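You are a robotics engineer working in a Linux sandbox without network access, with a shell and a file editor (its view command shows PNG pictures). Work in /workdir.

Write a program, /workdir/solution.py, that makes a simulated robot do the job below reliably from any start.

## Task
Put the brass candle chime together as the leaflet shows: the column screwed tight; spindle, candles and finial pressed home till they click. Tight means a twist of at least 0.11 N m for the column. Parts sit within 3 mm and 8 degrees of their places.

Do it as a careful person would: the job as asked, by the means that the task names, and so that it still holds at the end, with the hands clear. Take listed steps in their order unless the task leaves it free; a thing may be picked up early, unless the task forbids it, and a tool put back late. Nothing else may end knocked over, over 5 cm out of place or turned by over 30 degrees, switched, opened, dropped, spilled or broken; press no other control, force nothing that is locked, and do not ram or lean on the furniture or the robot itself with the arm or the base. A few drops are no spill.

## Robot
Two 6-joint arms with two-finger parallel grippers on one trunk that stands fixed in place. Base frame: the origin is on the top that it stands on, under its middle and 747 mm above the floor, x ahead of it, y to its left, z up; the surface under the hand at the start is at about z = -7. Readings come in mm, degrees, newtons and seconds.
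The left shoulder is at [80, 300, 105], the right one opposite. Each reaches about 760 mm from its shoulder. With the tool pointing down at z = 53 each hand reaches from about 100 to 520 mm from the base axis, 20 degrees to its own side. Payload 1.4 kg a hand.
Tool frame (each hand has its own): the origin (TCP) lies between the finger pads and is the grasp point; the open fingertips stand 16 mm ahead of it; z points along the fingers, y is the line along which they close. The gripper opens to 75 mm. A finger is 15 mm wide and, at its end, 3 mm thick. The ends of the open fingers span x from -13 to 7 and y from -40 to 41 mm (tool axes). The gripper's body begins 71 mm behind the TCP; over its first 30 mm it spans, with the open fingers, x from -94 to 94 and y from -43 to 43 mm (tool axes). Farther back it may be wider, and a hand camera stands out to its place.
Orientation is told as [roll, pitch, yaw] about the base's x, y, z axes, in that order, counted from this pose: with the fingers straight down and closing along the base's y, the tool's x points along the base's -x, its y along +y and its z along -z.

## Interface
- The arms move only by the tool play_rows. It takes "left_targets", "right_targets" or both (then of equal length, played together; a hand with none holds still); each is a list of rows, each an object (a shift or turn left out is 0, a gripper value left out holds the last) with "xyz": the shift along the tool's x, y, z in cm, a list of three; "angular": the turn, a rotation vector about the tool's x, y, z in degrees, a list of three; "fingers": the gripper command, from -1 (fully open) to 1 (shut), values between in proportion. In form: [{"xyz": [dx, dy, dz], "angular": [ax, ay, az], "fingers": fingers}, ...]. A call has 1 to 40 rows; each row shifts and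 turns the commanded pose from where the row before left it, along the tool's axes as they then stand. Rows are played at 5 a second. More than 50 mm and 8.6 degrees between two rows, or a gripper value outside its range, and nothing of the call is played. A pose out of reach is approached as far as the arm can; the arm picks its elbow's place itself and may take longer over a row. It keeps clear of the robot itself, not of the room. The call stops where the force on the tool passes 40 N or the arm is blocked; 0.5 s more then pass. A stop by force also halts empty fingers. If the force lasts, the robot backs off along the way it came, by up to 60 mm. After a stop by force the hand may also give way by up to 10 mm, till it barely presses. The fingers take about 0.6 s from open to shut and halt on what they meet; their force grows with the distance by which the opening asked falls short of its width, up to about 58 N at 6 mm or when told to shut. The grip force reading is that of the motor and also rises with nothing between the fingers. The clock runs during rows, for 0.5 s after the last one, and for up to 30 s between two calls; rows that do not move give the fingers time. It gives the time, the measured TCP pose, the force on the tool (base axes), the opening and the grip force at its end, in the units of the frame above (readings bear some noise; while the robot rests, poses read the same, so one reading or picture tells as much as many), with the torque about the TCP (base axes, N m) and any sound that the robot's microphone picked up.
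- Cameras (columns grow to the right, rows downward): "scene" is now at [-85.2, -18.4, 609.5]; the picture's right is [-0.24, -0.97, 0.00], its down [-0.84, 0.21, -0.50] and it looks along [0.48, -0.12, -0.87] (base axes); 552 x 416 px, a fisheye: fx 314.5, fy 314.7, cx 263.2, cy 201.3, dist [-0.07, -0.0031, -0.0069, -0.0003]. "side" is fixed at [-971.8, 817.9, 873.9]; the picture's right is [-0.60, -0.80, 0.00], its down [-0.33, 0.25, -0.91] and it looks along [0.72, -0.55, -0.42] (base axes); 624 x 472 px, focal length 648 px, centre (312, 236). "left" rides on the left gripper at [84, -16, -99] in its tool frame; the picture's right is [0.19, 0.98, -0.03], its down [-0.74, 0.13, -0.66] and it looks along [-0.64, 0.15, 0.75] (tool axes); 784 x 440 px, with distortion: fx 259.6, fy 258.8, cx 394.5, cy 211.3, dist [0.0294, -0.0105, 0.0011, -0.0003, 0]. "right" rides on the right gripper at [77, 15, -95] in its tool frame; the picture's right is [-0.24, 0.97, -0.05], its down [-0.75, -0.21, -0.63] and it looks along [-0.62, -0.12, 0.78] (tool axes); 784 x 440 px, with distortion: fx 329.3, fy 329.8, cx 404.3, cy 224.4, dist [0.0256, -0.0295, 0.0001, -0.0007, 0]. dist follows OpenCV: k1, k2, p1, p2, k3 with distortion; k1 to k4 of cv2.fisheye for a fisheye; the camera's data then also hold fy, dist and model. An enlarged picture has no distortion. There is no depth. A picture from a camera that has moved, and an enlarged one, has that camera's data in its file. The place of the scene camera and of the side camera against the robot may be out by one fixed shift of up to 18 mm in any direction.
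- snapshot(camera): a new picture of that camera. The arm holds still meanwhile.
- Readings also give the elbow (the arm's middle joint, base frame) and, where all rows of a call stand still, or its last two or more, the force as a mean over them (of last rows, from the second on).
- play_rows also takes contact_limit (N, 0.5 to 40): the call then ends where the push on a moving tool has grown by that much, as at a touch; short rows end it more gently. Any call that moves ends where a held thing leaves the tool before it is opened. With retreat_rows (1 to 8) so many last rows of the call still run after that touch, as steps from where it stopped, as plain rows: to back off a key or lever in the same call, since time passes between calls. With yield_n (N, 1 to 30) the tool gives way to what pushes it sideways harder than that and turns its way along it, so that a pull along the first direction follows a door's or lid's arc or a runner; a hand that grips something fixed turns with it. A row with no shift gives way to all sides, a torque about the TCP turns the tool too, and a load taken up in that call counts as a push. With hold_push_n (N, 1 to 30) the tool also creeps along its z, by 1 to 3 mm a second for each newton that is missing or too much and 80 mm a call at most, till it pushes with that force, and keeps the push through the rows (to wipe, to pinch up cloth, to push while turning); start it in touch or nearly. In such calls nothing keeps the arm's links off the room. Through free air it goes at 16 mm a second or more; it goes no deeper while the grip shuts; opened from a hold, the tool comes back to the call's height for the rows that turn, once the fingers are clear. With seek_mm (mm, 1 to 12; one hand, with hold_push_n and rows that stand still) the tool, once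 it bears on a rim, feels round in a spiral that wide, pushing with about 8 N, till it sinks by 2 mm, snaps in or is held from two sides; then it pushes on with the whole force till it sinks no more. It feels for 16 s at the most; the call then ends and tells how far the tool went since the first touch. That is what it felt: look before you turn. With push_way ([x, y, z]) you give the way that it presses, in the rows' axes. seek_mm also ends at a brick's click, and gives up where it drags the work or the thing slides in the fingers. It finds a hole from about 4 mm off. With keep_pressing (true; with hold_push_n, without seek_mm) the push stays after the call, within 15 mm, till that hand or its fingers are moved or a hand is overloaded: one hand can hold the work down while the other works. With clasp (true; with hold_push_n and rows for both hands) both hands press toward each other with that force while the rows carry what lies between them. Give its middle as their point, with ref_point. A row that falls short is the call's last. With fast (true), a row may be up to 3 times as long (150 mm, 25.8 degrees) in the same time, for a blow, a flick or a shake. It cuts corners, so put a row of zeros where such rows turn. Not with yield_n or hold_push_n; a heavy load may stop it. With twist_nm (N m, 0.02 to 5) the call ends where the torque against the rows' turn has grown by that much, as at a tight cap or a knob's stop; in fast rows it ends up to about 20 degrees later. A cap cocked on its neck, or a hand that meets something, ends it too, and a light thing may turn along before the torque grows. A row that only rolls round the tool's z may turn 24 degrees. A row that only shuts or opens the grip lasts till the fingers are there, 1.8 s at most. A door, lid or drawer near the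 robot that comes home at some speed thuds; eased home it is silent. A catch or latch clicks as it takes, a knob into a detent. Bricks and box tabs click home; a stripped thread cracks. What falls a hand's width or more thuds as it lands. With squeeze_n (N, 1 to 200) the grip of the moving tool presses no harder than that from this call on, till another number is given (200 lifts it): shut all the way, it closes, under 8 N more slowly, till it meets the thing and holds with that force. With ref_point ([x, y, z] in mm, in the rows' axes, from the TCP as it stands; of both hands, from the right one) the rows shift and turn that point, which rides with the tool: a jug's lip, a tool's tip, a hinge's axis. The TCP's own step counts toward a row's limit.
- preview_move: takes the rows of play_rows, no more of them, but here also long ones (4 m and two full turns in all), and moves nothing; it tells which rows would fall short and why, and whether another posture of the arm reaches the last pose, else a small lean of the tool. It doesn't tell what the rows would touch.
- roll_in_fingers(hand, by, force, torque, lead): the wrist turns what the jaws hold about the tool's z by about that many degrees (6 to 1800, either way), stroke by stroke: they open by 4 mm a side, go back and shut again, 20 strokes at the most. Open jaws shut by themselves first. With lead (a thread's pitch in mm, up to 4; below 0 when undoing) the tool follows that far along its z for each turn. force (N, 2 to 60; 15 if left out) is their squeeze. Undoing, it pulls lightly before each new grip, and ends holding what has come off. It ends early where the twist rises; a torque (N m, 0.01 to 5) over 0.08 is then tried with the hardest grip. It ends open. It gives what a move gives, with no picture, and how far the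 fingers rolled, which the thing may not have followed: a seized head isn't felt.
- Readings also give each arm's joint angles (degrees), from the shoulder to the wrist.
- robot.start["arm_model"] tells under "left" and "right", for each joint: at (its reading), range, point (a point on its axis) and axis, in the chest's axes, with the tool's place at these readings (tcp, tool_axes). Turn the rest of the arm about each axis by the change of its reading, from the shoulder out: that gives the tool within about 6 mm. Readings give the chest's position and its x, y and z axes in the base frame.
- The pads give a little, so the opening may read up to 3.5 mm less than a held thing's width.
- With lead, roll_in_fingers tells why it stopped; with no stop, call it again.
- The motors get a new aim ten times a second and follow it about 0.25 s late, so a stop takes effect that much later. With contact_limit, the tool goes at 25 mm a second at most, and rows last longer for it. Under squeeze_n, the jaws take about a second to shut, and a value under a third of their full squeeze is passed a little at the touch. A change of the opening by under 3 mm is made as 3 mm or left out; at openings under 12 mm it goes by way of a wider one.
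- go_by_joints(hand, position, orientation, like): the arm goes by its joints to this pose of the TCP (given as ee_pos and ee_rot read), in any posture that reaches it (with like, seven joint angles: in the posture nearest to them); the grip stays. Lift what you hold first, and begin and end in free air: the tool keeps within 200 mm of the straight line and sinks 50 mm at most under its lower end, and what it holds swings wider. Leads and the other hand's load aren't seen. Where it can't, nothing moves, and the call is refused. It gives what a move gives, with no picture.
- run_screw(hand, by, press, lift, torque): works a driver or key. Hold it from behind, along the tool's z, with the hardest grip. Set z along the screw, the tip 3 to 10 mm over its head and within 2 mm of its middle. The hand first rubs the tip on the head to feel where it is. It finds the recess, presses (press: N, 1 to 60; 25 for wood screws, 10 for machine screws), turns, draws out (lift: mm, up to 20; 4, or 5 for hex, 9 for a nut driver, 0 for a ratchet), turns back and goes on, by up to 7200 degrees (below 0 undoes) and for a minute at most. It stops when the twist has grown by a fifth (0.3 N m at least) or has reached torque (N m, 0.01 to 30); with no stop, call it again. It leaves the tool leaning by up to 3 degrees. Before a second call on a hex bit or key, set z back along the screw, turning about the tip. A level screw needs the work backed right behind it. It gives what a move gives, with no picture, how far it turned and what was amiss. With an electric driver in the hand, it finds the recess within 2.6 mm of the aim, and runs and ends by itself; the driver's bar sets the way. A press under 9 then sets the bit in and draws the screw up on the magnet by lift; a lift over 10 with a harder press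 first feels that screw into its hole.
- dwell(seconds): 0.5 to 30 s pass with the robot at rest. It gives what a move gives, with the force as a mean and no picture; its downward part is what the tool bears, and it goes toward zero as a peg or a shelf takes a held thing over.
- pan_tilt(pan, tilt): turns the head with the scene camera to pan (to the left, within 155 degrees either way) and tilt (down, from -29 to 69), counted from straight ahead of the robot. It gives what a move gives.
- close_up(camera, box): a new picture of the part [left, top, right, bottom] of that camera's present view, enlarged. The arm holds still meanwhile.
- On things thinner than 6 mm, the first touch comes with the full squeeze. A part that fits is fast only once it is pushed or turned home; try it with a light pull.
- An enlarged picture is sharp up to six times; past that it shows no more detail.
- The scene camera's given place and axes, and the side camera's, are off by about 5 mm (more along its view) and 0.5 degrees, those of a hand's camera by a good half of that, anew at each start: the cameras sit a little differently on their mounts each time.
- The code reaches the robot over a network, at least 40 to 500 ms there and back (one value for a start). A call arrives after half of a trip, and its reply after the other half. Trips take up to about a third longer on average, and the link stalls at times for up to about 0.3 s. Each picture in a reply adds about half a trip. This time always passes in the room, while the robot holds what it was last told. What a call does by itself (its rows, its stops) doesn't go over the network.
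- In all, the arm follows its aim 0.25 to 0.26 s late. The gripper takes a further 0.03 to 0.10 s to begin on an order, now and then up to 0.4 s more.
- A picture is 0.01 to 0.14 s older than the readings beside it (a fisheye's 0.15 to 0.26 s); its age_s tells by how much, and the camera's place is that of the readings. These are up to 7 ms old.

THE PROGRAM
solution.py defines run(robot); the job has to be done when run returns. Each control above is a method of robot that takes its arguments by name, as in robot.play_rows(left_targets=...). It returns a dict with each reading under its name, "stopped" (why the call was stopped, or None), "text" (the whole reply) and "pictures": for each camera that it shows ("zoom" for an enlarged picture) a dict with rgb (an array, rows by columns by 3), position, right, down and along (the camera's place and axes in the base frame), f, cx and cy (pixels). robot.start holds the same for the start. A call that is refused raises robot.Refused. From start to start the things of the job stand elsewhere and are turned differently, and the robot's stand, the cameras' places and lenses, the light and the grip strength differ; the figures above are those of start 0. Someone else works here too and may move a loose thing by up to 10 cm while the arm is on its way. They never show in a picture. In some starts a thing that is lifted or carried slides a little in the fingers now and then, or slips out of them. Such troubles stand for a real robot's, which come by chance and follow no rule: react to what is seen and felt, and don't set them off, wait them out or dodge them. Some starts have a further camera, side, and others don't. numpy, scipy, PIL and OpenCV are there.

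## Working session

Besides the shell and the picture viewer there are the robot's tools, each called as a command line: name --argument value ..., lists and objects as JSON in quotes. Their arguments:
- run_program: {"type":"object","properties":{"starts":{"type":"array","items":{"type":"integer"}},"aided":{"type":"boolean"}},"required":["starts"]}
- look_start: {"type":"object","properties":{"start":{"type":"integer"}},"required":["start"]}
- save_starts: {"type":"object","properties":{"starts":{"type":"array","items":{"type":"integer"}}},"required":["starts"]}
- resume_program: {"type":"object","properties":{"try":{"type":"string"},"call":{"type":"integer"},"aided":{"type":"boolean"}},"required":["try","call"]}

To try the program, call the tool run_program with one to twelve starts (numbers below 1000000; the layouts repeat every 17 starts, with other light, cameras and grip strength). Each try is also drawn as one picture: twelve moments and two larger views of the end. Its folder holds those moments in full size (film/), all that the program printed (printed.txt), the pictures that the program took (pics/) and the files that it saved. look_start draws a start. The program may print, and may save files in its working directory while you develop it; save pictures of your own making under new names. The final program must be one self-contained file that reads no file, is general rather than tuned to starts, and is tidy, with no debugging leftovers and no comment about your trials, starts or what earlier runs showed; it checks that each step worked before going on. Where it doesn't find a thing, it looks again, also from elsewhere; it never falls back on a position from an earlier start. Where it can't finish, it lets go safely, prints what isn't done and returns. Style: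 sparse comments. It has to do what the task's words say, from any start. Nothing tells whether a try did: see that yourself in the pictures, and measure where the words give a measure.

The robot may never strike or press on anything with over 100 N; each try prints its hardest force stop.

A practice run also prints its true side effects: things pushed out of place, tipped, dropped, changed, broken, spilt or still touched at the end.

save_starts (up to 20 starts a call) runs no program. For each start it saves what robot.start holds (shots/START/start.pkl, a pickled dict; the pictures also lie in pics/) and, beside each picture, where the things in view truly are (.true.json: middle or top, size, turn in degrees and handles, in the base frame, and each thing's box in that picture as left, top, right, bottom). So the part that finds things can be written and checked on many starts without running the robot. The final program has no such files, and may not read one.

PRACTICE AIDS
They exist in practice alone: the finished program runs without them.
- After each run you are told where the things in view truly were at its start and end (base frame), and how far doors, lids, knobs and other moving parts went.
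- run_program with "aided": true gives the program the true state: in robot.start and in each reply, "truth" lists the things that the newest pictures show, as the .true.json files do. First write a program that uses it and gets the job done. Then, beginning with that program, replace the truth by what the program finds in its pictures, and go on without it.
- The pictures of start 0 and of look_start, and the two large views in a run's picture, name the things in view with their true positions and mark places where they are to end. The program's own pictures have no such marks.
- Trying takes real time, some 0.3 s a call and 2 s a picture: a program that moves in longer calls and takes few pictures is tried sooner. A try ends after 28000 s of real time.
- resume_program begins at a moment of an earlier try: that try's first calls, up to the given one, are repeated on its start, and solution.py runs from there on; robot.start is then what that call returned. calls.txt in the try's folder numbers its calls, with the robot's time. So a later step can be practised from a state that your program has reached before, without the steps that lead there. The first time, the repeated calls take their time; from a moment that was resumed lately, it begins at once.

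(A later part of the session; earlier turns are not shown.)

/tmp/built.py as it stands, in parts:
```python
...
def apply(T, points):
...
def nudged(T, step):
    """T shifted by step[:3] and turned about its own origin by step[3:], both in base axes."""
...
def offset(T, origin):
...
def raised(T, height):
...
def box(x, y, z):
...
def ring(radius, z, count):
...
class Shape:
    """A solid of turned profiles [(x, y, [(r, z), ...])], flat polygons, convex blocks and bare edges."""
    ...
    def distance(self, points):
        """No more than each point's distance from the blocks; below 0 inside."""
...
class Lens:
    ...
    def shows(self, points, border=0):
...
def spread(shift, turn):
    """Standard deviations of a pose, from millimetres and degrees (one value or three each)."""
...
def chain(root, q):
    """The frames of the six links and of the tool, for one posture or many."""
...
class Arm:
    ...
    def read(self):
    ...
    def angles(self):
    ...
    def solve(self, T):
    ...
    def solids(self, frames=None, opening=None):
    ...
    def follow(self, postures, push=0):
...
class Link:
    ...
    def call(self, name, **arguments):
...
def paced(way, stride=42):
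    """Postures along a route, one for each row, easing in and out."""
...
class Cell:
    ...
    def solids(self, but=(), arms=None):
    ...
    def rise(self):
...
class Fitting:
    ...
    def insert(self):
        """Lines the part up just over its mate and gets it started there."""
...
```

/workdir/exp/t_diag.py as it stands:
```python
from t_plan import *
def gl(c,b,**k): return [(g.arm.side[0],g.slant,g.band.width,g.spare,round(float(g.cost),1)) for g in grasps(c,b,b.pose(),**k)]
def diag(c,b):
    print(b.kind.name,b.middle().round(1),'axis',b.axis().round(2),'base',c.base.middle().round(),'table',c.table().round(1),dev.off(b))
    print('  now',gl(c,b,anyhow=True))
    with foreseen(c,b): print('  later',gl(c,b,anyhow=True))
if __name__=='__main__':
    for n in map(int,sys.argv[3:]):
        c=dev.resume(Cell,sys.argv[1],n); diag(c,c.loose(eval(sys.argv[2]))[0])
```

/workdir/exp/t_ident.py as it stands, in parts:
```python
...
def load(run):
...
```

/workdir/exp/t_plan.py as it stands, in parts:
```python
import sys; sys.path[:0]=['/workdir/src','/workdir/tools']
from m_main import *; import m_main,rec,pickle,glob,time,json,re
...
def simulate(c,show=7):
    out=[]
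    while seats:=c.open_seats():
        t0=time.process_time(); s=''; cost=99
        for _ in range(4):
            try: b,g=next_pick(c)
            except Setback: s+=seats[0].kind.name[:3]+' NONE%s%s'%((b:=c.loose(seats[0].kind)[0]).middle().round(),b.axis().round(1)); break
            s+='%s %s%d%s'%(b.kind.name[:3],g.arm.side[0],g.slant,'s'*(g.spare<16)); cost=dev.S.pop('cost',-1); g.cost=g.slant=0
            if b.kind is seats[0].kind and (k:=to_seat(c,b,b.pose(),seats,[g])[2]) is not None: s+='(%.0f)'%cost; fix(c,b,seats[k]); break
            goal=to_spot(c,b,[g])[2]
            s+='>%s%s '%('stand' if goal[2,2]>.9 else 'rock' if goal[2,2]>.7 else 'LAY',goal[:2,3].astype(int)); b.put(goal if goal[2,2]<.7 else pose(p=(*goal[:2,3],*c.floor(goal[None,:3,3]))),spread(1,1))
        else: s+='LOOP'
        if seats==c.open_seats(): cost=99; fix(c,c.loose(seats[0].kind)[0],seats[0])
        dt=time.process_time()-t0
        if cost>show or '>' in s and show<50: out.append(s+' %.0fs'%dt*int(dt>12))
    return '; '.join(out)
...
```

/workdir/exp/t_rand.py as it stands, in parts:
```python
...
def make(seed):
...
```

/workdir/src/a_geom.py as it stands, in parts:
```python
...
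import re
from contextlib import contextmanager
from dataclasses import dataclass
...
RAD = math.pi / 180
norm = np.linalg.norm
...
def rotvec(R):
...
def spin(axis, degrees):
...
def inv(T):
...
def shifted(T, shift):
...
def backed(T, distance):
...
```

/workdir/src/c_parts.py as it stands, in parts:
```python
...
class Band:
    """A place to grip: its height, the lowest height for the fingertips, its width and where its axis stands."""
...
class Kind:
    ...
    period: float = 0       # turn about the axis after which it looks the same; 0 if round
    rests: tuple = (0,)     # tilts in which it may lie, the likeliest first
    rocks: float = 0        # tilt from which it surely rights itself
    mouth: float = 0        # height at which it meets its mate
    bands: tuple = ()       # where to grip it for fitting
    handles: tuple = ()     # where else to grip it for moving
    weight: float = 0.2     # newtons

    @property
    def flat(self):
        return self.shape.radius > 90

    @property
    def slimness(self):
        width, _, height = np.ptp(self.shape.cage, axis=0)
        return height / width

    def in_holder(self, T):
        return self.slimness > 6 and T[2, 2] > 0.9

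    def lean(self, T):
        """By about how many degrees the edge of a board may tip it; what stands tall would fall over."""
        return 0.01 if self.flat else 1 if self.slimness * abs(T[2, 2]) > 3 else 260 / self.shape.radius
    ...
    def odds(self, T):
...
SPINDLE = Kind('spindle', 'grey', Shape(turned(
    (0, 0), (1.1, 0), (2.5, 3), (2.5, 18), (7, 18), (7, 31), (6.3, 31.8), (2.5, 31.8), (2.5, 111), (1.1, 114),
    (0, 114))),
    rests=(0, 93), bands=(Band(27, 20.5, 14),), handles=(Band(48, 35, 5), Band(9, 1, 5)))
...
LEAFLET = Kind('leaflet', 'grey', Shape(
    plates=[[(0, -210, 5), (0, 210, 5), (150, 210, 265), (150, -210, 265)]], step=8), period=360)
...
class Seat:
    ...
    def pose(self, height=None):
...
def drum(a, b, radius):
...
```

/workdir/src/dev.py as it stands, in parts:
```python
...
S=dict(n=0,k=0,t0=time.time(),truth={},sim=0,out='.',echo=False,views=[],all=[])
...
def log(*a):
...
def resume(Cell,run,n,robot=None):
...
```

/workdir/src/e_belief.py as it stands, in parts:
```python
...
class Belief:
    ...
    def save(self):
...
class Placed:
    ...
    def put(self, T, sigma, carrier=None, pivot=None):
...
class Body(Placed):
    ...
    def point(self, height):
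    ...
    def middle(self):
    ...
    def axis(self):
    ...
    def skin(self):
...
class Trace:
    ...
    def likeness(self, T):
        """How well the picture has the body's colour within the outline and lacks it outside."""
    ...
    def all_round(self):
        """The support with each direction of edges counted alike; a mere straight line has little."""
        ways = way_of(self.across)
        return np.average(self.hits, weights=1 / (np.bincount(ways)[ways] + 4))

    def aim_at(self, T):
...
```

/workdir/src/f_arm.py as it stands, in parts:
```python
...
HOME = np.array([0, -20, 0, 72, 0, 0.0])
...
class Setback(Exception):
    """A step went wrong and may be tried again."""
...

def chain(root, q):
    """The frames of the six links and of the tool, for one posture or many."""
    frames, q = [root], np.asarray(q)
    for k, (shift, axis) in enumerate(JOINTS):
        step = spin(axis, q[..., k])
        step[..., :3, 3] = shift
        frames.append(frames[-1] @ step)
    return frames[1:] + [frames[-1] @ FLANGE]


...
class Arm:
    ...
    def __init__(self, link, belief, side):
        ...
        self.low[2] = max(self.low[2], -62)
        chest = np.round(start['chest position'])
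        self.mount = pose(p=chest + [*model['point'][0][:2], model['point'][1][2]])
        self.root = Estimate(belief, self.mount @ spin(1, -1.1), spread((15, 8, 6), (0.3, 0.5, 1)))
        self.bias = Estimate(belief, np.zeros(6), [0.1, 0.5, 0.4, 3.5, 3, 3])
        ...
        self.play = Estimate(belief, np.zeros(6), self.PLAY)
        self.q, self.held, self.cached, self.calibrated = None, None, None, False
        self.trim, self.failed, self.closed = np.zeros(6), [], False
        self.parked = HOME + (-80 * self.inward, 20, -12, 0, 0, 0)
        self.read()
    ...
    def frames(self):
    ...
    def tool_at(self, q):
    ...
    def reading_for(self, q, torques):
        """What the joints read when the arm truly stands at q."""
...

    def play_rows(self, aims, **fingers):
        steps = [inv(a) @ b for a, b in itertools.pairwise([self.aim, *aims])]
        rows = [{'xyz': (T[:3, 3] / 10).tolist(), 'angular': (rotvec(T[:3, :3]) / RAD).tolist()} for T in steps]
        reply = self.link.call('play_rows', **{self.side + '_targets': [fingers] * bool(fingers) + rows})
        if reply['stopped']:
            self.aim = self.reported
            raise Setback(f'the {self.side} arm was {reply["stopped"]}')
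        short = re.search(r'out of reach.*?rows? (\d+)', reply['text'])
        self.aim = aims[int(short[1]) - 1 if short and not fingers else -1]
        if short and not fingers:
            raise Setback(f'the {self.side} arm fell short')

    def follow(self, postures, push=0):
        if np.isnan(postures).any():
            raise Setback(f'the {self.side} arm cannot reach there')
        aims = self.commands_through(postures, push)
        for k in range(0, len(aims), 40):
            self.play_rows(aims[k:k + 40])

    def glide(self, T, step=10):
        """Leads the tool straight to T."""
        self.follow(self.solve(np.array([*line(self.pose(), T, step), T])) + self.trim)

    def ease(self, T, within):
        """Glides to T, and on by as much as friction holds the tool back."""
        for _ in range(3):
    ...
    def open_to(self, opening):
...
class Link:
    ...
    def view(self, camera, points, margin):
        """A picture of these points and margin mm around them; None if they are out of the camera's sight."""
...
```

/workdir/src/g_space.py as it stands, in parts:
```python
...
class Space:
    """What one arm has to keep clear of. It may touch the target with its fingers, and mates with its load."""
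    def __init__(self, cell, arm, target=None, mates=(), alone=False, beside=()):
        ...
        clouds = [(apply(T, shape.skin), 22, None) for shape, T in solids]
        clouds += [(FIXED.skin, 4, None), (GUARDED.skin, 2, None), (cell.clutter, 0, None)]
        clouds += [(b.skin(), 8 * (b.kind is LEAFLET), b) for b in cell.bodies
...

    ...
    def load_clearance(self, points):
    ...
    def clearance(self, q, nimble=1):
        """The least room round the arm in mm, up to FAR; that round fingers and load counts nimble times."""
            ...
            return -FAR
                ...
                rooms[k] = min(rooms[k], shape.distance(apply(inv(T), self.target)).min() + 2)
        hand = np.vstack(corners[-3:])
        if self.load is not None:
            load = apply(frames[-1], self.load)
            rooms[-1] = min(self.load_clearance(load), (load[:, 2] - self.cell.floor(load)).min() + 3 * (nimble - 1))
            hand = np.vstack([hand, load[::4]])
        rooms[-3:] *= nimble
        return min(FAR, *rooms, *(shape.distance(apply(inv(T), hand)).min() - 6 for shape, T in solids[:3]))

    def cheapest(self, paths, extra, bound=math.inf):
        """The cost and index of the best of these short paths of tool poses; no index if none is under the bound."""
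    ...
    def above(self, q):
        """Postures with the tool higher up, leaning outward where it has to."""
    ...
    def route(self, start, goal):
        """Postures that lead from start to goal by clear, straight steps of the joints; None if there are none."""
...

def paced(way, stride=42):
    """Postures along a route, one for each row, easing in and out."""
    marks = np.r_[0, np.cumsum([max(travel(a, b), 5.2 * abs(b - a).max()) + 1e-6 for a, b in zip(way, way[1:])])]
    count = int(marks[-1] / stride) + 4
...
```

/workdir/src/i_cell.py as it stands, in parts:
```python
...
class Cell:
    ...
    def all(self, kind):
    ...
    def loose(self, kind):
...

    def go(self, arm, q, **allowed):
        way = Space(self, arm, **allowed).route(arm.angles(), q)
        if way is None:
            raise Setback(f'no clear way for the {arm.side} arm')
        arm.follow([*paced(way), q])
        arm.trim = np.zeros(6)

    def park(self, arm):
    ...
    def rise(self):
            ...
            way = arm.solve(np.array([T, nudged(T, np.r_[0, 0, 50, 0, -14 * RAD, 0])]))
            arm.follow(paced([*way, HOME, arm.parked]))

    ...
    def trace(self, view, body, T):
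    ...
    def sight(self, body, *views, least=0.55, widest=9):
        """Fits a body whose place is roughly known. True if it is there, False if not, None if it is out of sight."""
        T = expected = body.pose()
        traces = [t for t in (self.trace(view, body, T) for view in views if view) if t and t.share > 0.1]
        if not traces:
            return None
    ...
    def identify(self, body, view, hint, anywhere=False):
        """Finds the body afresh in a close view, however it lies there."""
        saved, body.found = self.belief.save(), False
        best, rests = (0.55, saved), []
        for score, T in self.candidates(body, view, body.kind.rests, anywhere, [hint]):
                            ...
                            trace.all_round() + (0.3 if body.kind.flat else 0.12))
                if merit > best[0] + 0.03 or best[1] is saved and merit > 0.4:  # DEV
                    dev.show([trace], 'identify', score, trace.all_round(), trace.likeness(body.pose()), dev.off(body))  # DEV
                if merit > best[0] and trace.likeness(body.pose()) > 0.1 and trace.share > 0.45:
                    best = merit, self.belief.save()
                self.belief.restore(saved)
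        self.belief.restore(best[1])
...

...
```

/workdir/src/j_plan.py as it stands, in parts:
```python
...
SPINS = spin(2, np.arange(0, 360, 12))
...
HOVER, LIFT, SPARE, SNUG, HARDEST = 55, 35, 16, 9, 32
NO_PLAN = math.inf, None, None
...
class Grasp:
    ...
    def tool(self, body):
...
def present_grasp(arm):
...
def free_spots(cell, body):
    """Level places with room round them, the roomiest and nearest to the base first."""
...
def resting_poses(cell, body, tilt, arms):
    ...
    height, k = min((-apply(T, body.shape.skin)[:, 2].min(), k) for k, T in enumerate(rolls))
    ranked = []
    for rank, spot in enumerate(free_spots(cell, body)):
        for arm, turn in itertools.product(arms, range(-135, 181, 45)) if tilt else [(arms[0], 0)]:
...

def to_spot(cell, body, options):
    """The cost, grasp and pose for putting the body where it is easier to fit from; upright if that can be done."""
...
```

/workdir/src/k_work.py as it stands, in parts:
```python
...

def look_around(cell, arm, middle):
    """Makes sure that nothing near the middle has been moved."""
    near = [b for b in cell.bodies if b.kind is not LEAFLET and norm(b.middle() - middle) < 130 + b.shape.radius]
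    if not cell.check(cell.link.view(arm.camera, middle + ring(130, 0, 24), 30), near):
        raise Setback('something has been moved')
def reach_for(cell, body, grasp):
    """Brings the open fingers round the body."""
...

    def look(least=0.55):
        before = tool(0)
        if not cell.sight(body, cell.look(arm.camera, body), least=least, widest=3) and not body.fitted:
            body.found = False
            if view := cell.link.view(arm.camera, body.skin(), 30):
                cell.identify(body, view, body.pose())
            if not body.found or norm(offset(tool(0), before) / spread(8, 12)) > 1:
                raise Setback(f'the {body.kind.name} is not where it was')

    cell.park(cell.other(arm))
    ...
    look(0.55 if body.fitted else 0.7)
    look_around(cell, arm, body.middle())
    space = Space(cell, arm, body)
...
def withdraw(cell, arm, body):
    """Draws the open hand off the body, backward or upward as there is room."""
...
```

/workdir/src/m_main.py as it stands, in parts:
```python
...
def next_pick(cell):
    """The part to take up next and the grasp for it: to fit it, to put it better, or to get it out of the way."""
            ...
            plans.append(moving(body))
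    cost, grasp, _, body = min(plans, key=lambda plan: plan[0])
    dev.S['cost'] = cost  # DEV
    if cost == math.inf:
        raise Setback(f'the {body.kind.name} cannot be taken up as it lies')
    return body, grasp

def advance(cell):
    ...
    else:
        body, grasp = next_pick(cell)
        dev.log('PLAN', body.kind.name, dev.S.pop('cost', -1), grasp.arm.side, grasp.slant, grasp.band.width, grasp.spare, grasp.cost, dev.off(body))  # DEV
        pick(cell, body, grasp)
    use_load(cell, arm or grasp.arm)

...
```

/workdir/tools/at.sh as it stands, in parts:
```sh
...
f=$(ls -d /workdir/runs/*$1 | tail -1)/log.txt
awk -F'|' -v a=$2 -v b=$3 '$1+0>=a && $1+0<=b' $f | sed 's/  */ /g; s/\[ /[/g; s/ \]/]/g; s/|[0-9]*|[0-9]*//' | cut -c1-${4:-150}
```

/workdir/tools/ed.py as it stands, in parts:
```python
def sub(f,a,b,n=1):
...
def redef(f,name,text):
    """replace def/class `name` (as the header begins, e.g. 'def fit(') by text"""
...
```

```bash
cd /workdir/exp && cat > /tmp/t.py <<'EOF'
import sys; sys.path.insert(0,'/workdir/exp')
from t_diag import *
for n in sorted(int(re.findall(r'ck(\d+)',f)[0]) for f in glob.glob('/workdir/runs/039_start10/ck*.pkl')):
    c=dev.resume(Cell,'039_start10',n); print(n,*[(a.q-a.solve(a.aim)).round(1) for a in c.arms])
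EOF
python3 /tmp/t.py; cd ..; grep ">>" runs/039_start10/log.txt | grep -v heard | sed 's/|[0-9]*|[0-9]*//; s/left hand out of reach, approached as far as the arm can/OOR/' | cut -c1-260
```

```text
64 [ 0.1 -0.  -0.  -0.1 -0.3 -0.1] [-0.4  0.6 -0.5  0.  -0.3 -0.5]
93 [ 0.1 -0.  -0.  -0.1 -0.3 -0.1] [ 0.1 -0.   0.1 -0.3 -0.3 -0.1]
278 [-0.1 -0.4  0.6 -0.5 -0.4  0.5] [ 0.7  0.2  0.3 -0.2 -0.4  0.6]
290 [-0.1 -0.   0.  -0.  -0.1  0.3] [ 0.7  0.2  0.3 -0.2 -0.5  0.7]
337 [-0.   0.3 -0.2  0.3 -0.3 -0.1] [ 0.6 -0.3  0.3 -0.  -0.5  0.3]
358 [ 0.2 -0.1  0.  -0.2  0.1  0.4] [ 0.6 -0.2  0.2  0.1 -0.4  0.2]
404 [ 0.2  0.7 -0.3  0.4 -0.2 -0. ] [ 0.6  0.   0.1 -0.1  0.2  0.3]
416 [ 0.1  0.9 -2.7  1.7 -0.1 -0.1] [ 0.6  0.   0.1 -0.1  0.2  0.3]
429 [-0.2  1.8 -6.6  4.2  0.1 -0. ] [ 0.6  0.   0.1 -0.1  0.2  0.3]
441 [-0.3  2.8 -9.3  6.1 -0.3 -0. ] [ 0.6  0.   0.1 -0.1  0.2  0.3]
454 [ -0.7   4.  -13.9   9.1  -0.   -0.2] [ 0.6  0.   0.1 -0.1  0.2  0.3]
466 [ -1.1   5.4 -18.1  11.4   0.3   0. ] [ 0.6  0.   0.1 -0.1  0.2  0.3]
475 [ 0.1 -0.3  1.4  0.6  0.2  0.2] [ 0.6  0.   0.1 -0.1  0.2  0.3]
487 [ 0.1 -0.2  1.5  1.  -0.2 -0. ] [ 0.6  0.   0.2 -0.1  0.2  0.3]
499 [ 0.1 -1.1  3.2  1.2 -0.1 -0.2] [ 0.6  0.   0.2 -0.1  0.2  0.3]
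513 [ 0.2 -0.7  1.9  2.5 -0.3 -0.3] [ 0.6  0.   0.2 -0.1  0.2  0.3]
527 [-0.1 -0.   0.2  3.7 -0.4 -0.6] [ 0.6  0.   0.2 -0.1  0.2  0.3]
552 [ 0.  -0.4  0.7  3.6 -0.1 -0.6] [ 0.6  0.   0.2 -0.1  0.2  0.3]
577 [ 0.  -0.5  0.7  3.7 -0.3 -0.5] [ 0.6  0.   0.2 -0.1  0.2  0.3]
602 [ 0.5 -0.6  1.6  3.2 -0.5 -0.2] [ 0.6  0.   0.2 -0.1  0.2  0.3]
627 [ 0.8 -0.6  1.2  3.4 -0.4 -0. ] [ 0.6  0.   0.2 -0.1  0.2  0.3]
409   >> play_rows None [OOR: row 4 (row 4: the arm would meet the robot's body; short by 6.0 mm and 0.0 degrees)]
423   >> play_rows None [OOR: row 1 (row 1: the arm would meet the robot's body; short by 7.0 mm and 0.0 degrees)]
435   >> play_rows None [OOR: row 2 (row 2: the arm would meet the robot's body; short by 6.0 mm and 0.0 degrees)]
448   >> play_rows None [OOR: row 3 (row 3: the arm would meet the robot's body; short by 6.0 mm and 0.0 degrees)]
460   >> play_rows None [OOR: row 3 (row 3: the arm would meet the robot's body; short by 8.0 mm and 0.0 degrees)]
468   >> play_rows None [OOR: row 2 (row 2: joint 4 at its end (1 is at the shoulder); short by 24.0 mm and 1.0 degrees)]
469   >> play_rows None [OOR: row 1 (row 1: joint 4 at its end (1 is at the shoulder); short by 31.0 mm and 2.0 degrees)]
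481   >> play_rows None [OOR: row 1 (row 1: the arm would meet the robot's body; short by 4.0 mm and 0.0 degrees)]
493   >> play_rows None [OOR: row 2 (row 2: the arm would meet the robot's body; short by 9.0 mm and 1.0 degrees)]
507   >> play_rows None [OOR: row 3 (row 3: the arm would meet the robot's body; short by 5.0 mm and 0.0 degrees)]
521   >> play_rows None [OOR: row 7 (row 7: the arm would meet the robot's body; short by 5.0 mm and 0.0 degrees)]
```

```bash
cd /workdir && ls runs/039_start10/film | tr '\n' ' '; python3 - <<'EOF'
import pickle
f=open('/workdir/runs/039_start10/replies.pkl','rb')
while True:
    try: n,name,k,r=pickle.load(f)
    except EOFError: break
    if 528<=n<=538 and 'left_ee_pos' in r: print(n,name,r['time_s'],r['left_ee_pos'],r['left_ee_rot'],r['left_contact_force'],r['left_moment'],r['left_joint angles'])
EOF
python3 tools/mont.py /tmp/m.png 2 1 $(ls runs/039_start10/film/*.png | sed -n '9,12p')
```

```text
00_0s.png 01_40s.png 02_95s.png 03_164s.png 04_245s.png 05_351s.png 06_486s.png 07_690s.png 08_918s.png 09_1142s.png 10_1339s.png 11_1529s.png 528 play_rows 1223.0 [111.4, 620.6, 251.5] [-1.9, -29.5, 81.7] [-0.1, 0.4, -0.3] [0.03, -0.05, 0.02] [-81.9, -0.2, 0.0, 77.3, 73.4, 87.9, -0.2]
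529 play_rows 1230.2 [73.7, 4.3, 119.2] [-15.0, 5.1, -18.8] [0.3, -0.6, 0.6] [0.07, 0.01, -0.02] [73.2, 0.5, 0.0, 108.0, 62.1, 77.2, 56.1]
532 play_rows 1236.5 [66.9, -0.3, 86.5] [-14.7, 5.6, -19.2] [0.5, -0.7, -0.1] [0.01, 0.0, 0.0] [74.6, 2.7, 0.0, 113.3, 54.9, 77.2, 57.2]
533 play_rows 1240.9 [72.8, 7.1, 72.4] [-14.5, 4.0, -19.1] [-0.1, -1.0, 0.0] [0.02, 0.02, 0.01] [73.9, 1.5, 0.0, 117.5, 51.3, 78.5, 56.3]
535 play_rows 1244.5 [69.5, 4.5, 49.5] [-14.6, 4.0, -19.1] [0.2, -0.6, 0.7] [0.01, -0.01, 0.0] [74.6, 3.3, 0.0, 121.0, 45.7, 78.6, 57.0]
536 play_rows 1246.7 [69.9, 2.5, 50.8] [-14.2, 4.1, -19.2] [0.6, -0.4, -0.5] [0.0, 0.0, -0.02] [74.8, 3.9, 0.0, 120.0, 46.5, 78.7, 57.0]
537 play_rows 1249.1 [70.4, 3.6, 48.9] [-13.9, 4.1, -19.1] [-0.1, -0.2, 0.6] [0.01, 0.03, 0.03] [74.6, 4.1, 0.0, 120.2, 46.3, 78.8, 56.9]
```

View /tmp/m.png

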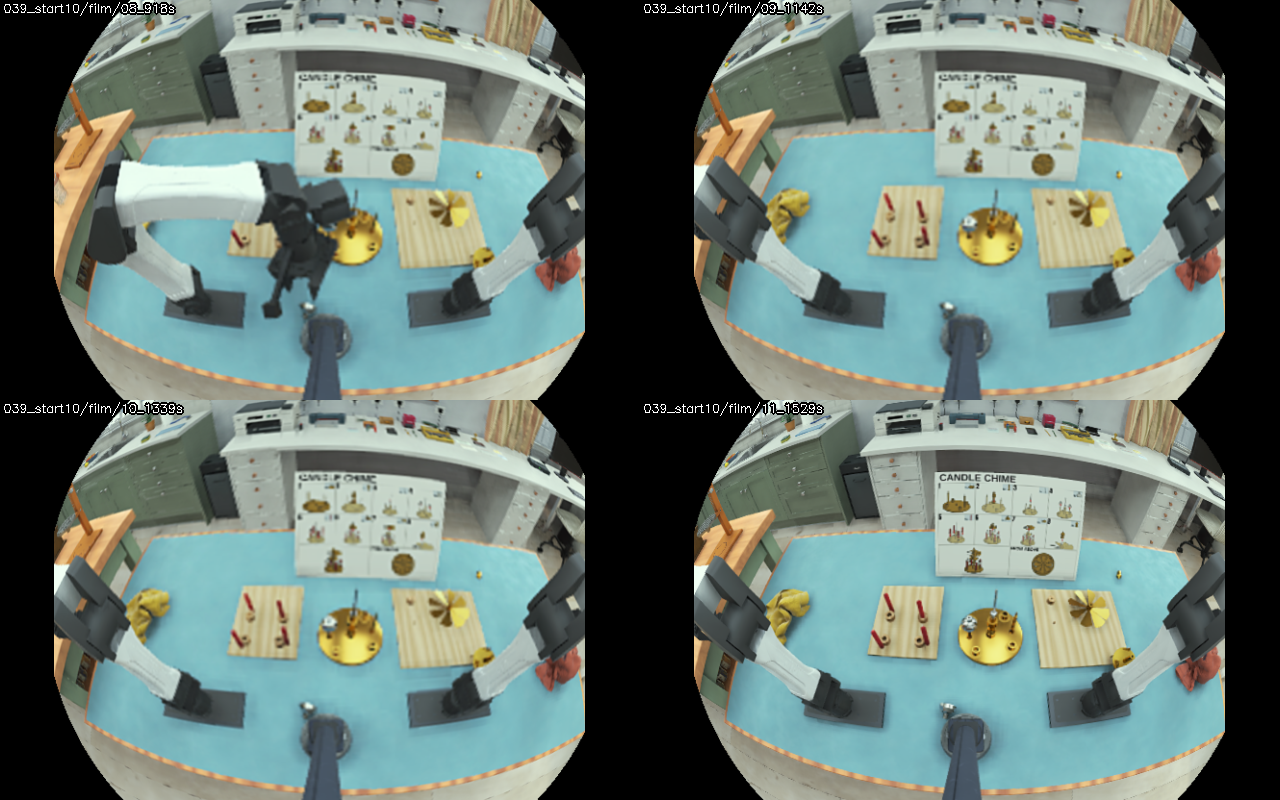

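```bash
cd /workdir/exp && cat > /tmp/t.py <<'EOF'
import sys; sys.path.insert(0,'/workdir/exp')
from t_diag import *
for run,ns in (('038_start4',(736,756,784)),('038_start6',(88,107,289,349,766))):
  for n in ns:
    c=dev.resume(Cell,run,n); a=c.arms[1]; print(n,(a.q-a.solve(a.aim)).round(1))
EOF
python3 /tmp/t.py; cat > ../solution.py <<'EOF'
import sys,os; sys.path.insert(0,'/workdir/src')
from m_main import *
def run(robot):
    c=Cell(dev.Tap(robot)); c.rise(); a=c.arms[0]
    def probe(tag):
        out=[]
        for q in (a.parked,HOME+(-50,20,-10,0,0,0)):
            a.follow([*paced([a.angles(),q]),*(q+np.outer(a.SHIVER,(1,1,-1,1,1,1)))]); out.append((offset(a.reported,a.aim)/spread(1,1)).round(1))
        print(tag,*out)
    probe('start')
    a.aim=nudged(a.aim,spread((3,-4,2),(1,2,-1))); probe('off')
    r=c.link.reading; p=np.add(r['left_ee_pos'],(0,0,4)); e=r['left_ee_rot']; t=r['time_s']
    T=raised(a.reported,4)
    r=c.link.call('go_by_joints',hand='left',position=p.tolist(),orientation=e,like=r['left_joint angles']); print(r['time_s']-t,[l for l in r['text'].split('\n') if not l.startswith(('left_','right_','time_s','chest','head'))],offset(a.reported,T))
    a.aim=T; probe('resynced'); probe('again')
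EOF
```

```text
736 [ 1.5 -1.   1.9 -0.5 -1.   1.1]
756 [ 0.2  0.1 -0.1  0.2 -0.2  0.2]
784 [ 0.1 -0.6  0.6 -0.1  0.   0.2]
88 [ 0.  -0.1  0.7 -0.6 -0.  -0.2]
107 [-0.3 -0.4  0.5 -0.5  0.2 -0.4]
289 [ 0.2 -0.3  0.9 -0.5 -0.5 -0.3]
349 [ 0.  -0.   0.3 -0.1 -0.6 -0.5]
766 [ 0.   0.1  0.2 -0.3 -0.4 -0.2]
```

run_program --starts '[10]' --aided true

```text
start 10: the program ran to its end; ended at 77 s after 13 calls; force stops 0; side effects: none; picture: runs/040_start10/film.png
truly, at the start (base frame, mm): chime base middle [257.0, -62.0, 42.0], turned -82.0 degrees; boat carousel middle [152.0, -398.0, 37.0], turned -48.0 degrees; fan wheel middle [332.0, -346.0, 12.0], turned -23.0 degrees; bell middle [196.0, 136.0, 15.0], turned -90.0 degrees; bell middle [182.0, 67.0, 11.0], turned 126.0 degrees; column middle [331.0, -517.0, 4.0], turned -157.0 degrees; spindle middle [358.0, -234.0, 57.0], turned -91.0 degrees; finial middle [217.0, -197.0, 9.0], turned 135.0 degrees; chime candle middle [220.0, 211.0, 42.0], turned 119.0 degrees; chime candle middle [325.0, 198.0, 42.0], turned 11.0 degrees; chime candle middle [232.0, 95.0, 42.0], turned -173.0 degrees; chime candle middle [303.0, 111.0, 42.0], turned 24.0 degrees; brass parts board middle [281.0, -312.0, 4.0], turned -91.0 degrees; candle board middle [305.0, 156.0, 4.0], turned -92.0 degrees; leaflet middle [542.0, -125.0, 124.0], turned -92.0 degrees; yellow napkin middle [301.0, 582.0, 7.0], its own corners [[188.0, 634.0, -4.0], [219.0, 545.0, -8.0], [352.0, 483.0, -6.0], [336.0, 638.0, -4.0]], 33% lying open
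truly, at the end (base frame, mm): chime base middle [257.0, -62.0, 42.0], turned -82.0 degrees; boat carousel middle [152.0, -398.0, 37.0], turned -48.0 degrees; fan wheel middle [332.0, -346.0, 12.0], turned -23.0 degrees; bell middle [196.0, 136.0, 15.0], turned -90.0 degrees; bell middle [182.0, 67.0, 11.0], turned 126.0 degrees; column middle [331.0, -517.0, 4.0], turned -157.0 degrees; spindle middle [358.0, -234.0, 57.0], turned -91.0 degrees; finial middle [217.0, -197.0, 9.0], turned 135.0 degrees; chime candle middle [220.0, 211.0, 42.0], turned 119.0 degrees; chime candle middle [325.0, 198.0, 42.0], turned 11.0 degrees; chime candle middle [232.0, 95.0, 42.0], turned -173.0 degrees; chime candle middle [303.0, 111.0, 42.0], turned 24.0 degrees; orange t-shirt middle [132.0, -725.0, 27.0], its own corners (two of the hem, then the upper outer ends) [[86.0, -728.0, -5.0], [126.0, -737.0, -7.0], [174.0, -799.0, -7.0], [116.0, -622.0, -7.0]], the middle of its top edge [186.0, -713.0, -2.0], 20% lying open; candle board middle [305.0, 156.0, 4.0], turned -92.0 degrees; leaflet middle [542.0, -125.0, 124.0], turned -92.0 degrees; brass parts board middle [281.0, -312.0, 4.0], turned -91.0 degrees
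start [-0.1 -0.2 -0.4 -0.1  0.1 -0.1] [ 0.3  0.4 -0.6  0.1  0.1 -0.1]
off [-13.5   0.6 -18.7  -1.   -1.8   1.1] [-3.   4.9 -3.6 -0.9 -1.9  1. ]
1.2000000000000028 [] [ 0.3 -0.5 -0.1 -0.  -0.   0. ]
resynced [-1.  -0.1  0.   0.1 -0.   0.1] [-0.1  0.3  0.2  0.1  0.3 -0. ]
again [-1.6 -0.6 -0.9 -0.1  0.1  0.1] [ 0.1 -0.4 -1.1  0.1  0.3 -0. ]
```

```bash
cd /workdir/exp; cat > /tmp/t.py <<'EOF'
import sys; sys.path.insert(0,'/workdir/exp')
from t_diag import *
c=dev.resume(Cell,'039_start10',404); a=c.arms[0]
f=open('/workdir/runs/039_start10/replies.pkl','rb')
while True:
    try: n,name,k,r=pickle.load(f)
    except EOFError: break
    if 'left_ee_pos' in r and ("robot's body" in r['text'] or n in (535,537,617,645)):
        c.link.reading=r; a.read(); fr=chain(a.mount,a.q)
        print(n,"robot's body" in r['text'],a.reported[:3,3],a.opening,a.pose()[:3,3].round(),[round(float(s.distance(apply(inv(T),FIXED.skin)).min())) for s,T in a.solids(fr)[-4:]],[apply(fr[-1],(0,w*a.opening/2,15)).round() for w in (1,-1)])
EOF
python3 /tmp/t.py
```

```text
409 True [67.1 32.4 61.1] 53.8 [78. 46. 55.] [64, 20, 26, -1] [array([73., 54., 40.]), array([56.,  5., 54.])]
423 True [66.7 32.2 58.2] 53.8 [77. 46. 52.] [62, 20, 23, -1] [array([73., 54., 37.]), array([55.,  5., 50.])]
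435 True [66.2 31.5 60.4] 53.8 [77. 45. 54.] [63, 19, 25, 0] [array([72., 53., 39.]), array([55.,  4., 53.])]
448 True [64.  39.7 60.5] 53.8 [75. 53. 54.] [64, 24, 28, 4] [array([70., 62., 40.]), array([52., 12., 52.])]
460 True [61.9 41.5 64.2] 46.7 [73. 55. 59.] [64, 17, 26, 1] [array([66., 62., 46.]), array([52., 18., 53.])]
481 True [65.4 19.7 59.4] 46.7 [76. 33. 53.] [59, 6, 17, 7] [array([70., 39., 40.]), array([56., -5., 50.])]
493 True [64.4 18.7 59.7] 46.7 [75. 32. 53.] [58, 5, 16, 7] [array([69., 38., 40.]), array([55., -6., 50.])]
507 True [68.7 12.2 59.1] 46.7 [80. 26. 52.] [60, 4, 14, 6] [array([73., 31., 39.]), array([ 59., -12.,  50.])]
521 True [68.1  8.8 51.9] 46.7 [79. 23. 45.] [60, 0, 12, 2] [array([73., 27., 32.]), array([ 59., -16.,  43.])]
535 False [69.5  4.5 49.5] 46.7 [81. 18. 42.] [58, 0, 14, 3] [array([74., 23., 29.]), array([ 60., -20.,  41.])]
537 False [70.4  3.6 48.9] 46.7 [82. 18. 42.] [59, 0, 16, 4] [array([75., 22., 29.]), array([ 61., -21.,  40.])]
645 False [70.5  1.5 50.2] 46.7 [82. 15. 43.] [60, -1, 16, 4] [array([75., 20., 30.]), array([ 61., -23.,  42.])]
```

```bash
cd /workdir && cat > /tmp/e.py <<'EOF'
import sys; sys.path.insert(0,'/workdir/tools')
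from ed import *
sub('a_geom.py','from contextlib import contextmanager','from contextlib import contextmanager, suppress')
redef('f_arm.py','def play_rows(','''
    def play_rows(self, aims, **fingers):
        steps = [inv(a) @ b for a, b in itertools.pairwise([self.aim, *aims])]
        rows = [{'xyz': (T[:3, 3] / 10).tolist(), 'angular': (rotvec(T[:3, :3]) / RAD).tolist()} for T in steps]
        reply = self.link.call('play_rows', **{self.side + '_targets': [fingers] * bool(fingers) + rows})
        if reply['stopped'] or 'out of reach' in reply['text']:
            self.aim, self.adrift = self.reported, True
            raise Setback(f'the {self.side} arm {reply["stopped"] or "fell short"}')
        self.aim = aims[-1]

    def anchor(self):
        """Rows count from the commanded pose, so after a stop that pose is set anew."""
        if self.adrift:
            turn = Rotation.from_matrix(self.aim[:3, :3] * (-1, 1, -1)).as_euler('xyz', degrees=True)
            with suppress(Setback):
                self.adrift = bool(self.link.call(
                    'go_by_joints', hand=self.side, position=self.aim[:3, 3].tolist(), orientation=turn.tolist(),
                    like=self.link.reading[self.side + '_joint angles'])['stopped'])

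    def take_route(self, way):
        self.anchor()
        self.follow([*paced(way), way[-1]])
        self.anchor()
        self.trim = np.zeros(6)
''')
sub('f_arm.py','self.trim, self.failed, self.closed = np.zeros(6), [], False','self.trim, self.failed, self.closed, self.adrift = np.zeros(6), [], False, False')
s=open('/workdir/src/g_space.py').read(); i=s.index('\n\ndef paced'); open('/workdir/src/g_space.py','w').write(s[:i])
sub('f_arm.py','\n\ndef chain(root, q):',s[i:]+'\n\ndef chain(root, q):')
sub('i_cell.py','''        arm.follow([*paced(way), q])
        arm.trim = np.zeros(6)
''','''        arm.take_route(way)
''')
sub('i_cell.py','arm.follow([*paced(way), q])','arm.take_route(way)')
sub('i_cell.py','arm.follow(paced([*way, HOME, arm.parked]))','arm.take_route([*way, HOME, arm.parked])')
sub('i_cell.py','''    def go(self, arm, q, **allowed):
        way = Space(self, arm, **allowed).route(arm.angles(), q)
        if way is None:
''','''    def go(self, arm, q):
        way = Space(self, arm).route(arm.angles(), q)
        if way is None:
            arm.failed.append(np.nan_to_num(q))
''')
s=open('/workdir/src/c_parts.py').read(); open('/workdir/src/c_parts.py','w').write(s[:s.index('FIXED = ')]+'''TRUNK_BLOCKS = [drum((0, 0, -10), (0, 0, 55), 54), drum((0, 0, 50), (-70, 0, 330), 34)]
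FIXED = Shape(blocks=TRUNK_BLOCKS + [box((18, 102), (180 * way, 402 * way), (-10, 2)) for way in (1, -1)])
GUARDED = Shape(blocks=TRUNK_BLOCKS + [     # what the robot keeps its hands out of, going by their readings
    np.vstack([ring(r, z, 10) + (68, way * y, 0) for y in (232, 362)
               for r, z in ((50, -10), (55, 25), (44, 52), (18, 72))]) for way in (1, -1)])
''')
sub('g_space.py',"(GUARDED.skin, 2, None), ","")
sub('g_space.py','''        hand = np.vstack(corners[-3:])
''','''        hand = np.vstack([apply(T, shape.skin) for shape, T in solids[-3:]])
        as_read = self.arm.tool_at(self.arm.reading_for(q, self.arm.torques)) @ inv(frames[-1])
        rooms[0] = nimble * (GUARDED.distance(apply(as_read, hand)).min() - 3)
''')
sub('g_space.py','''            hand = np.vstack([hand, load[::4]])
        rooms[-3:] *= nimble
''','''            corners.append(load[::4])
        rooms[-3:] *= nimble
        hand = np.vstack(corners[len(solids) - 3:])
''')
sub('j_plan.py','''    ranked = []
''','''    height += 4 * bool(body.carrier)        # the fingers may reach a little lower than was planned
    ranked = []
''')
sub('e_belief.py','''        return np.average(self.hits, weights=1 / (np.bincount(ways)[ways] + 4))
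''','''        weights = 1 / (np.bincount(ways)[ways] + 4)
        return self.hits @ weights / max(weights.sum(), 3)
''')
sub('c_parts.py','''    @property
    def slimness(self):''','''    @property
    def contrast(self):
        """Steel mirrors its surroundings, so less of its outline shows."""
        return 0.82 if self.colour == 'grey' and not self.flat else 1

    @property
    def slimness(self):''')
sub('i_cell.py','''        T = expected = body.pose()
''','''        T = expected = body.pose()
        least *= 1 if body.carrier else body.kind.contrast
''')
sub('i_cell.py','''                if merit > best[0] and trace.likeness(body.pose()) > 0.1 and trace.share > 0.45:
                    best = merit, self.belief.save()
''','''                plausible = merit > 0.55 and trace.likeness(body.pose()) > 0.1 and trace.share > 0.45
                if plausible and merit * body.kind.odds(T) > best[0]:
                    best = merit * body.kind.odds(T), self.belief.save()
''')
sub('i_cell.py','best, rests = (0.55, saved), []','best, rests = (0, saved), []')
sub('i_cell.py','if merit > best[0] + 0.03 or best[1] is saved and merit > 0.4:','if merit * body.kind.odds(T) > max(best[0] + 0.01, 0.4):')
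redef('k_work.py','def look(least','''
    def look(least=0.55):
        before, close = tool(0), cell.look(arm.camera, body)
        if not cell.sight(body, close, least=least, widest=3) and not body.fitted:
            wide = cell.link.view(arm.camera, body.skin(), 30)
            body.found = bool(wide and cell.identify(body, wide, body.pose()) or cell.sight(body, close, widest=1))
            if not body.found or norm(offset(tool(0), before) / spread(12, 15)) > 1:
                raise Setback(f'the {body.kind.name} is not where it was')
''')
sub('k_work.py','''def look_around(cell, arm, middle):
    """Makes sure that nothing near the middle has been moved."""
    near = [b for b in cell.bodies if b.kind is not LEAFLET and norm(b.middle() - middle) < 130 + b.shape.radius]
''','''def look_around(cell, arm, middle, but=None):
    """Makes sure that nothing near the middle has been moved."""
    near = [b for b in cell.bodies
            if b is not but and b.kind is not LEAFLET and norm(b.middle() - middle) < 130 + b.shape.radius]
''')
sub('k_work.py','look_around(cell, arm, body.middle())','look_around(cell, arm, body.middle(), but=body)')
open('/workdir/src/j_plan.py','a').write('''

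def way_out(cell, body):
    """A pinch on any bit of a part that has no proper grasp, and the shift that draws it toward open space."""
    leans = [pose(), *(spin(2, turn) @ spin(1, tilt) for tilt in (18, 36) for turn in range(0, 360, 45))]
    turns, best = (np.array(leans)[:, None] @ spin(1, 180) @ SPINS).reshape(-1, 4, 4), NO_PLAN
    spaces, spots = [Space(cell, arm, body, alone=True) for arm in cell.arms], np.array(free_spots(cell, body))

    def hindrance(shift):
        room = min(spaces[0].load_clearance(body.skin() + share * shift) - 12 * share for share in (0.2, 0.4, 0.7, 1))
        return norm(spots - body.middle() - shift, axis=1).min() - 8 * room

    shifts = sorted(ring(60, 12, 16), key=hindrance)[:3]
    for space, width, share, shift in itertools.product(spaces, (12, 26, 40), (0.5, 0.2, 0.8), shifts):
        space.opening = width + SPARE
        tools = backed(pose(p=body.point(2 * share * body.shape.middle[2])) @ turns, 13)
        paths = np.stack([tools, backed(tools, 20), backed(tools, HOVER), pose(p=shift) @ tools], 1)
        cost, k = space.cheapest(paths, 8 * abs(tools[:, 2, 1]) + 10 * abs(share - 0.5), best[0])
        if k is not None:
            best = cost, Grasp(space.arm, inv(body.pose()) @ tools[k], body.pose(), Band(0, 0, width)), shift
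    return best[1:]
''')
open('/workdir/src/k_work.py','a').write('''

def draw_out(cell, body):
    grasp, shift = way_out(cell, body)
    if not grasp:
        body.found = False
        raise Setback(f'the {body.kind.name} cannot be got at')
    arm = grasp.arm
    dev.log('PUT drag', body.kind.name, arm.side, shift)  # DEV
    reach_for(cell, body, grasp)
    body.found = False
    arm.open_to(0)
    arm.glide(shifted(arm.pose(), shift), 6)
    arm.glide(raised(arm.pose(), 2 - shift[2]), 4)
    arm.open_to(grasp.band.width + SPARE)
    withdraw(cell, arm, None)
''')
sub('m_main.py','''    cost, grasp, _, body = min(plans, key=lambda plan: plan[0])
    dev.S['cost'] = cost  # DEV
    if cost == math.inf:
        raise Setback(f'the {body.kind.name} cannot be taken up as it lies')
''','''    _, grasp, _, body = min(plans, key=lambda plan: plan[0])
    dev.S['cost'] = min(plan[0] for plan in plans)  # DEV
''')
sub('m_main.py','''        body, grasp = next_pick(cell)
''','''        body, grasp = next_pick(cell)
        if not grasp:
            return draw_out(cell, body)
''')
sub('/workdir/exp/t_plan.py','''            try: b,g=next_pick(c)
            except Setback: s+=seats[0].kind.name[:3]+' NONE%s%s'%((b:=c.loose(seats[0].kind)[0]).middle().round(),b.axis().round(1)); break
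''','''            b,g=next_pick(c)
            if not g:
                g,sh=way_out(c,b)
                if not g: s+=b.kind.name[:3]+' NONE%s%s'%(b.middle().round(),b.axis().round(1)); break
                s+='DRAG%s%s '%(b.middle().round(),sh.round()); b.put(shifted(b.pose(),sh*(1,1,0)),spread(1,1)); continue
''')
EOF
python3 /tmp/e.py && python3 tools/build.py && cd exp && cat > /tmp/t.py <<'EOF'
import sys; sys.path.insert(0,'/workdir/exp')
from t_diag import *; import t_rand
for run,n in (('039_start10',404),('039_start5',574),('039_start7',622)): print(simulate(dev.resume(Cell,run,n),15))
for run,n in (('039_start5',592),('039_start7',639)): c=dev.resume(Cell,run,n); a=c.arms[0]; print(to_spot(c,a.held,[present_grasp(a)])[0])
c=t_rand.make(113); b=c.all(SPINDLE)[0]; diag(c,b); print(apply(inv(c.boards[0].pose()),[b.point(0),b.point(114)]),apply(inv(c.all(LEAFLET)[0].pose()),[b.point(0),b.point(114)]), way_out(c,b)[1])
c=dev.resume(Cell,'039_start9',386); b,g=next_pick(c); a=g.arm; a.opening=g.band.width+g.spare; q=a.solve(backed(g.tool(b),HOVER)); sp=Space(c,a); print(q,sp.clearance(q),a.angles(),[round(sp.clearance(x)) for x in sp.above(q)]); print(sp.route(a.angles(),q))
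for x in sp.above(q): print([round(sp.clearance(y)) for y in np.linspace(q,x,10)])
EOF
python3 /tmp/t.py
```

```text
2287 lines
bel r-124s>LAY[ 383 -106] bel r-72(11)
can l-90>LAY[ 171 -123] can l-46(11)
can l-90>LAY[303 325] can r-46(12)
9.233099518827526
10.314146850038243
spindle [ 416.1 -198.9   -2.4] axis [ 0.34  0.94 -0.05] base [346.  13.  42.] table -8.0 off [ 55.1 -25.9 -59.4] tilt 93/0
  now []
  later []
[[ -11.01  127.48    8.57]
 [-123.98  141.55    2.61]] [[ -22.92 -209.17    9.04]
 [ -14.4   -95.65    3.08]] None
[ 56.82 -24.91  57.68  37.53 -43.73  62.61] 30 [-79.73   1.14 -12.92  71.94  -0.25   0.48] [30, 30, 30, 30, 30]
[array([-79.73,   1.14, -12.92,  71.94,  -0.25,   0.48]), array([ 56.82, -24.91,  57.68,  37.53, -43.73,  62.61])]
[30, 30, 30, 30, 30, 30, 30, 30, 30, 30]
[30, 30, 30, 30, 30, 30, 30, 30, 30, 30]
[30, 30, 30, 30, 30, 30, 30, 30, 30, 30]
[30, 30, 30, 30, 30, 30, 30, 30, 30, 30]
[30, 30, 30, 30, 30, 30, 30, 30, 30, 30]
```

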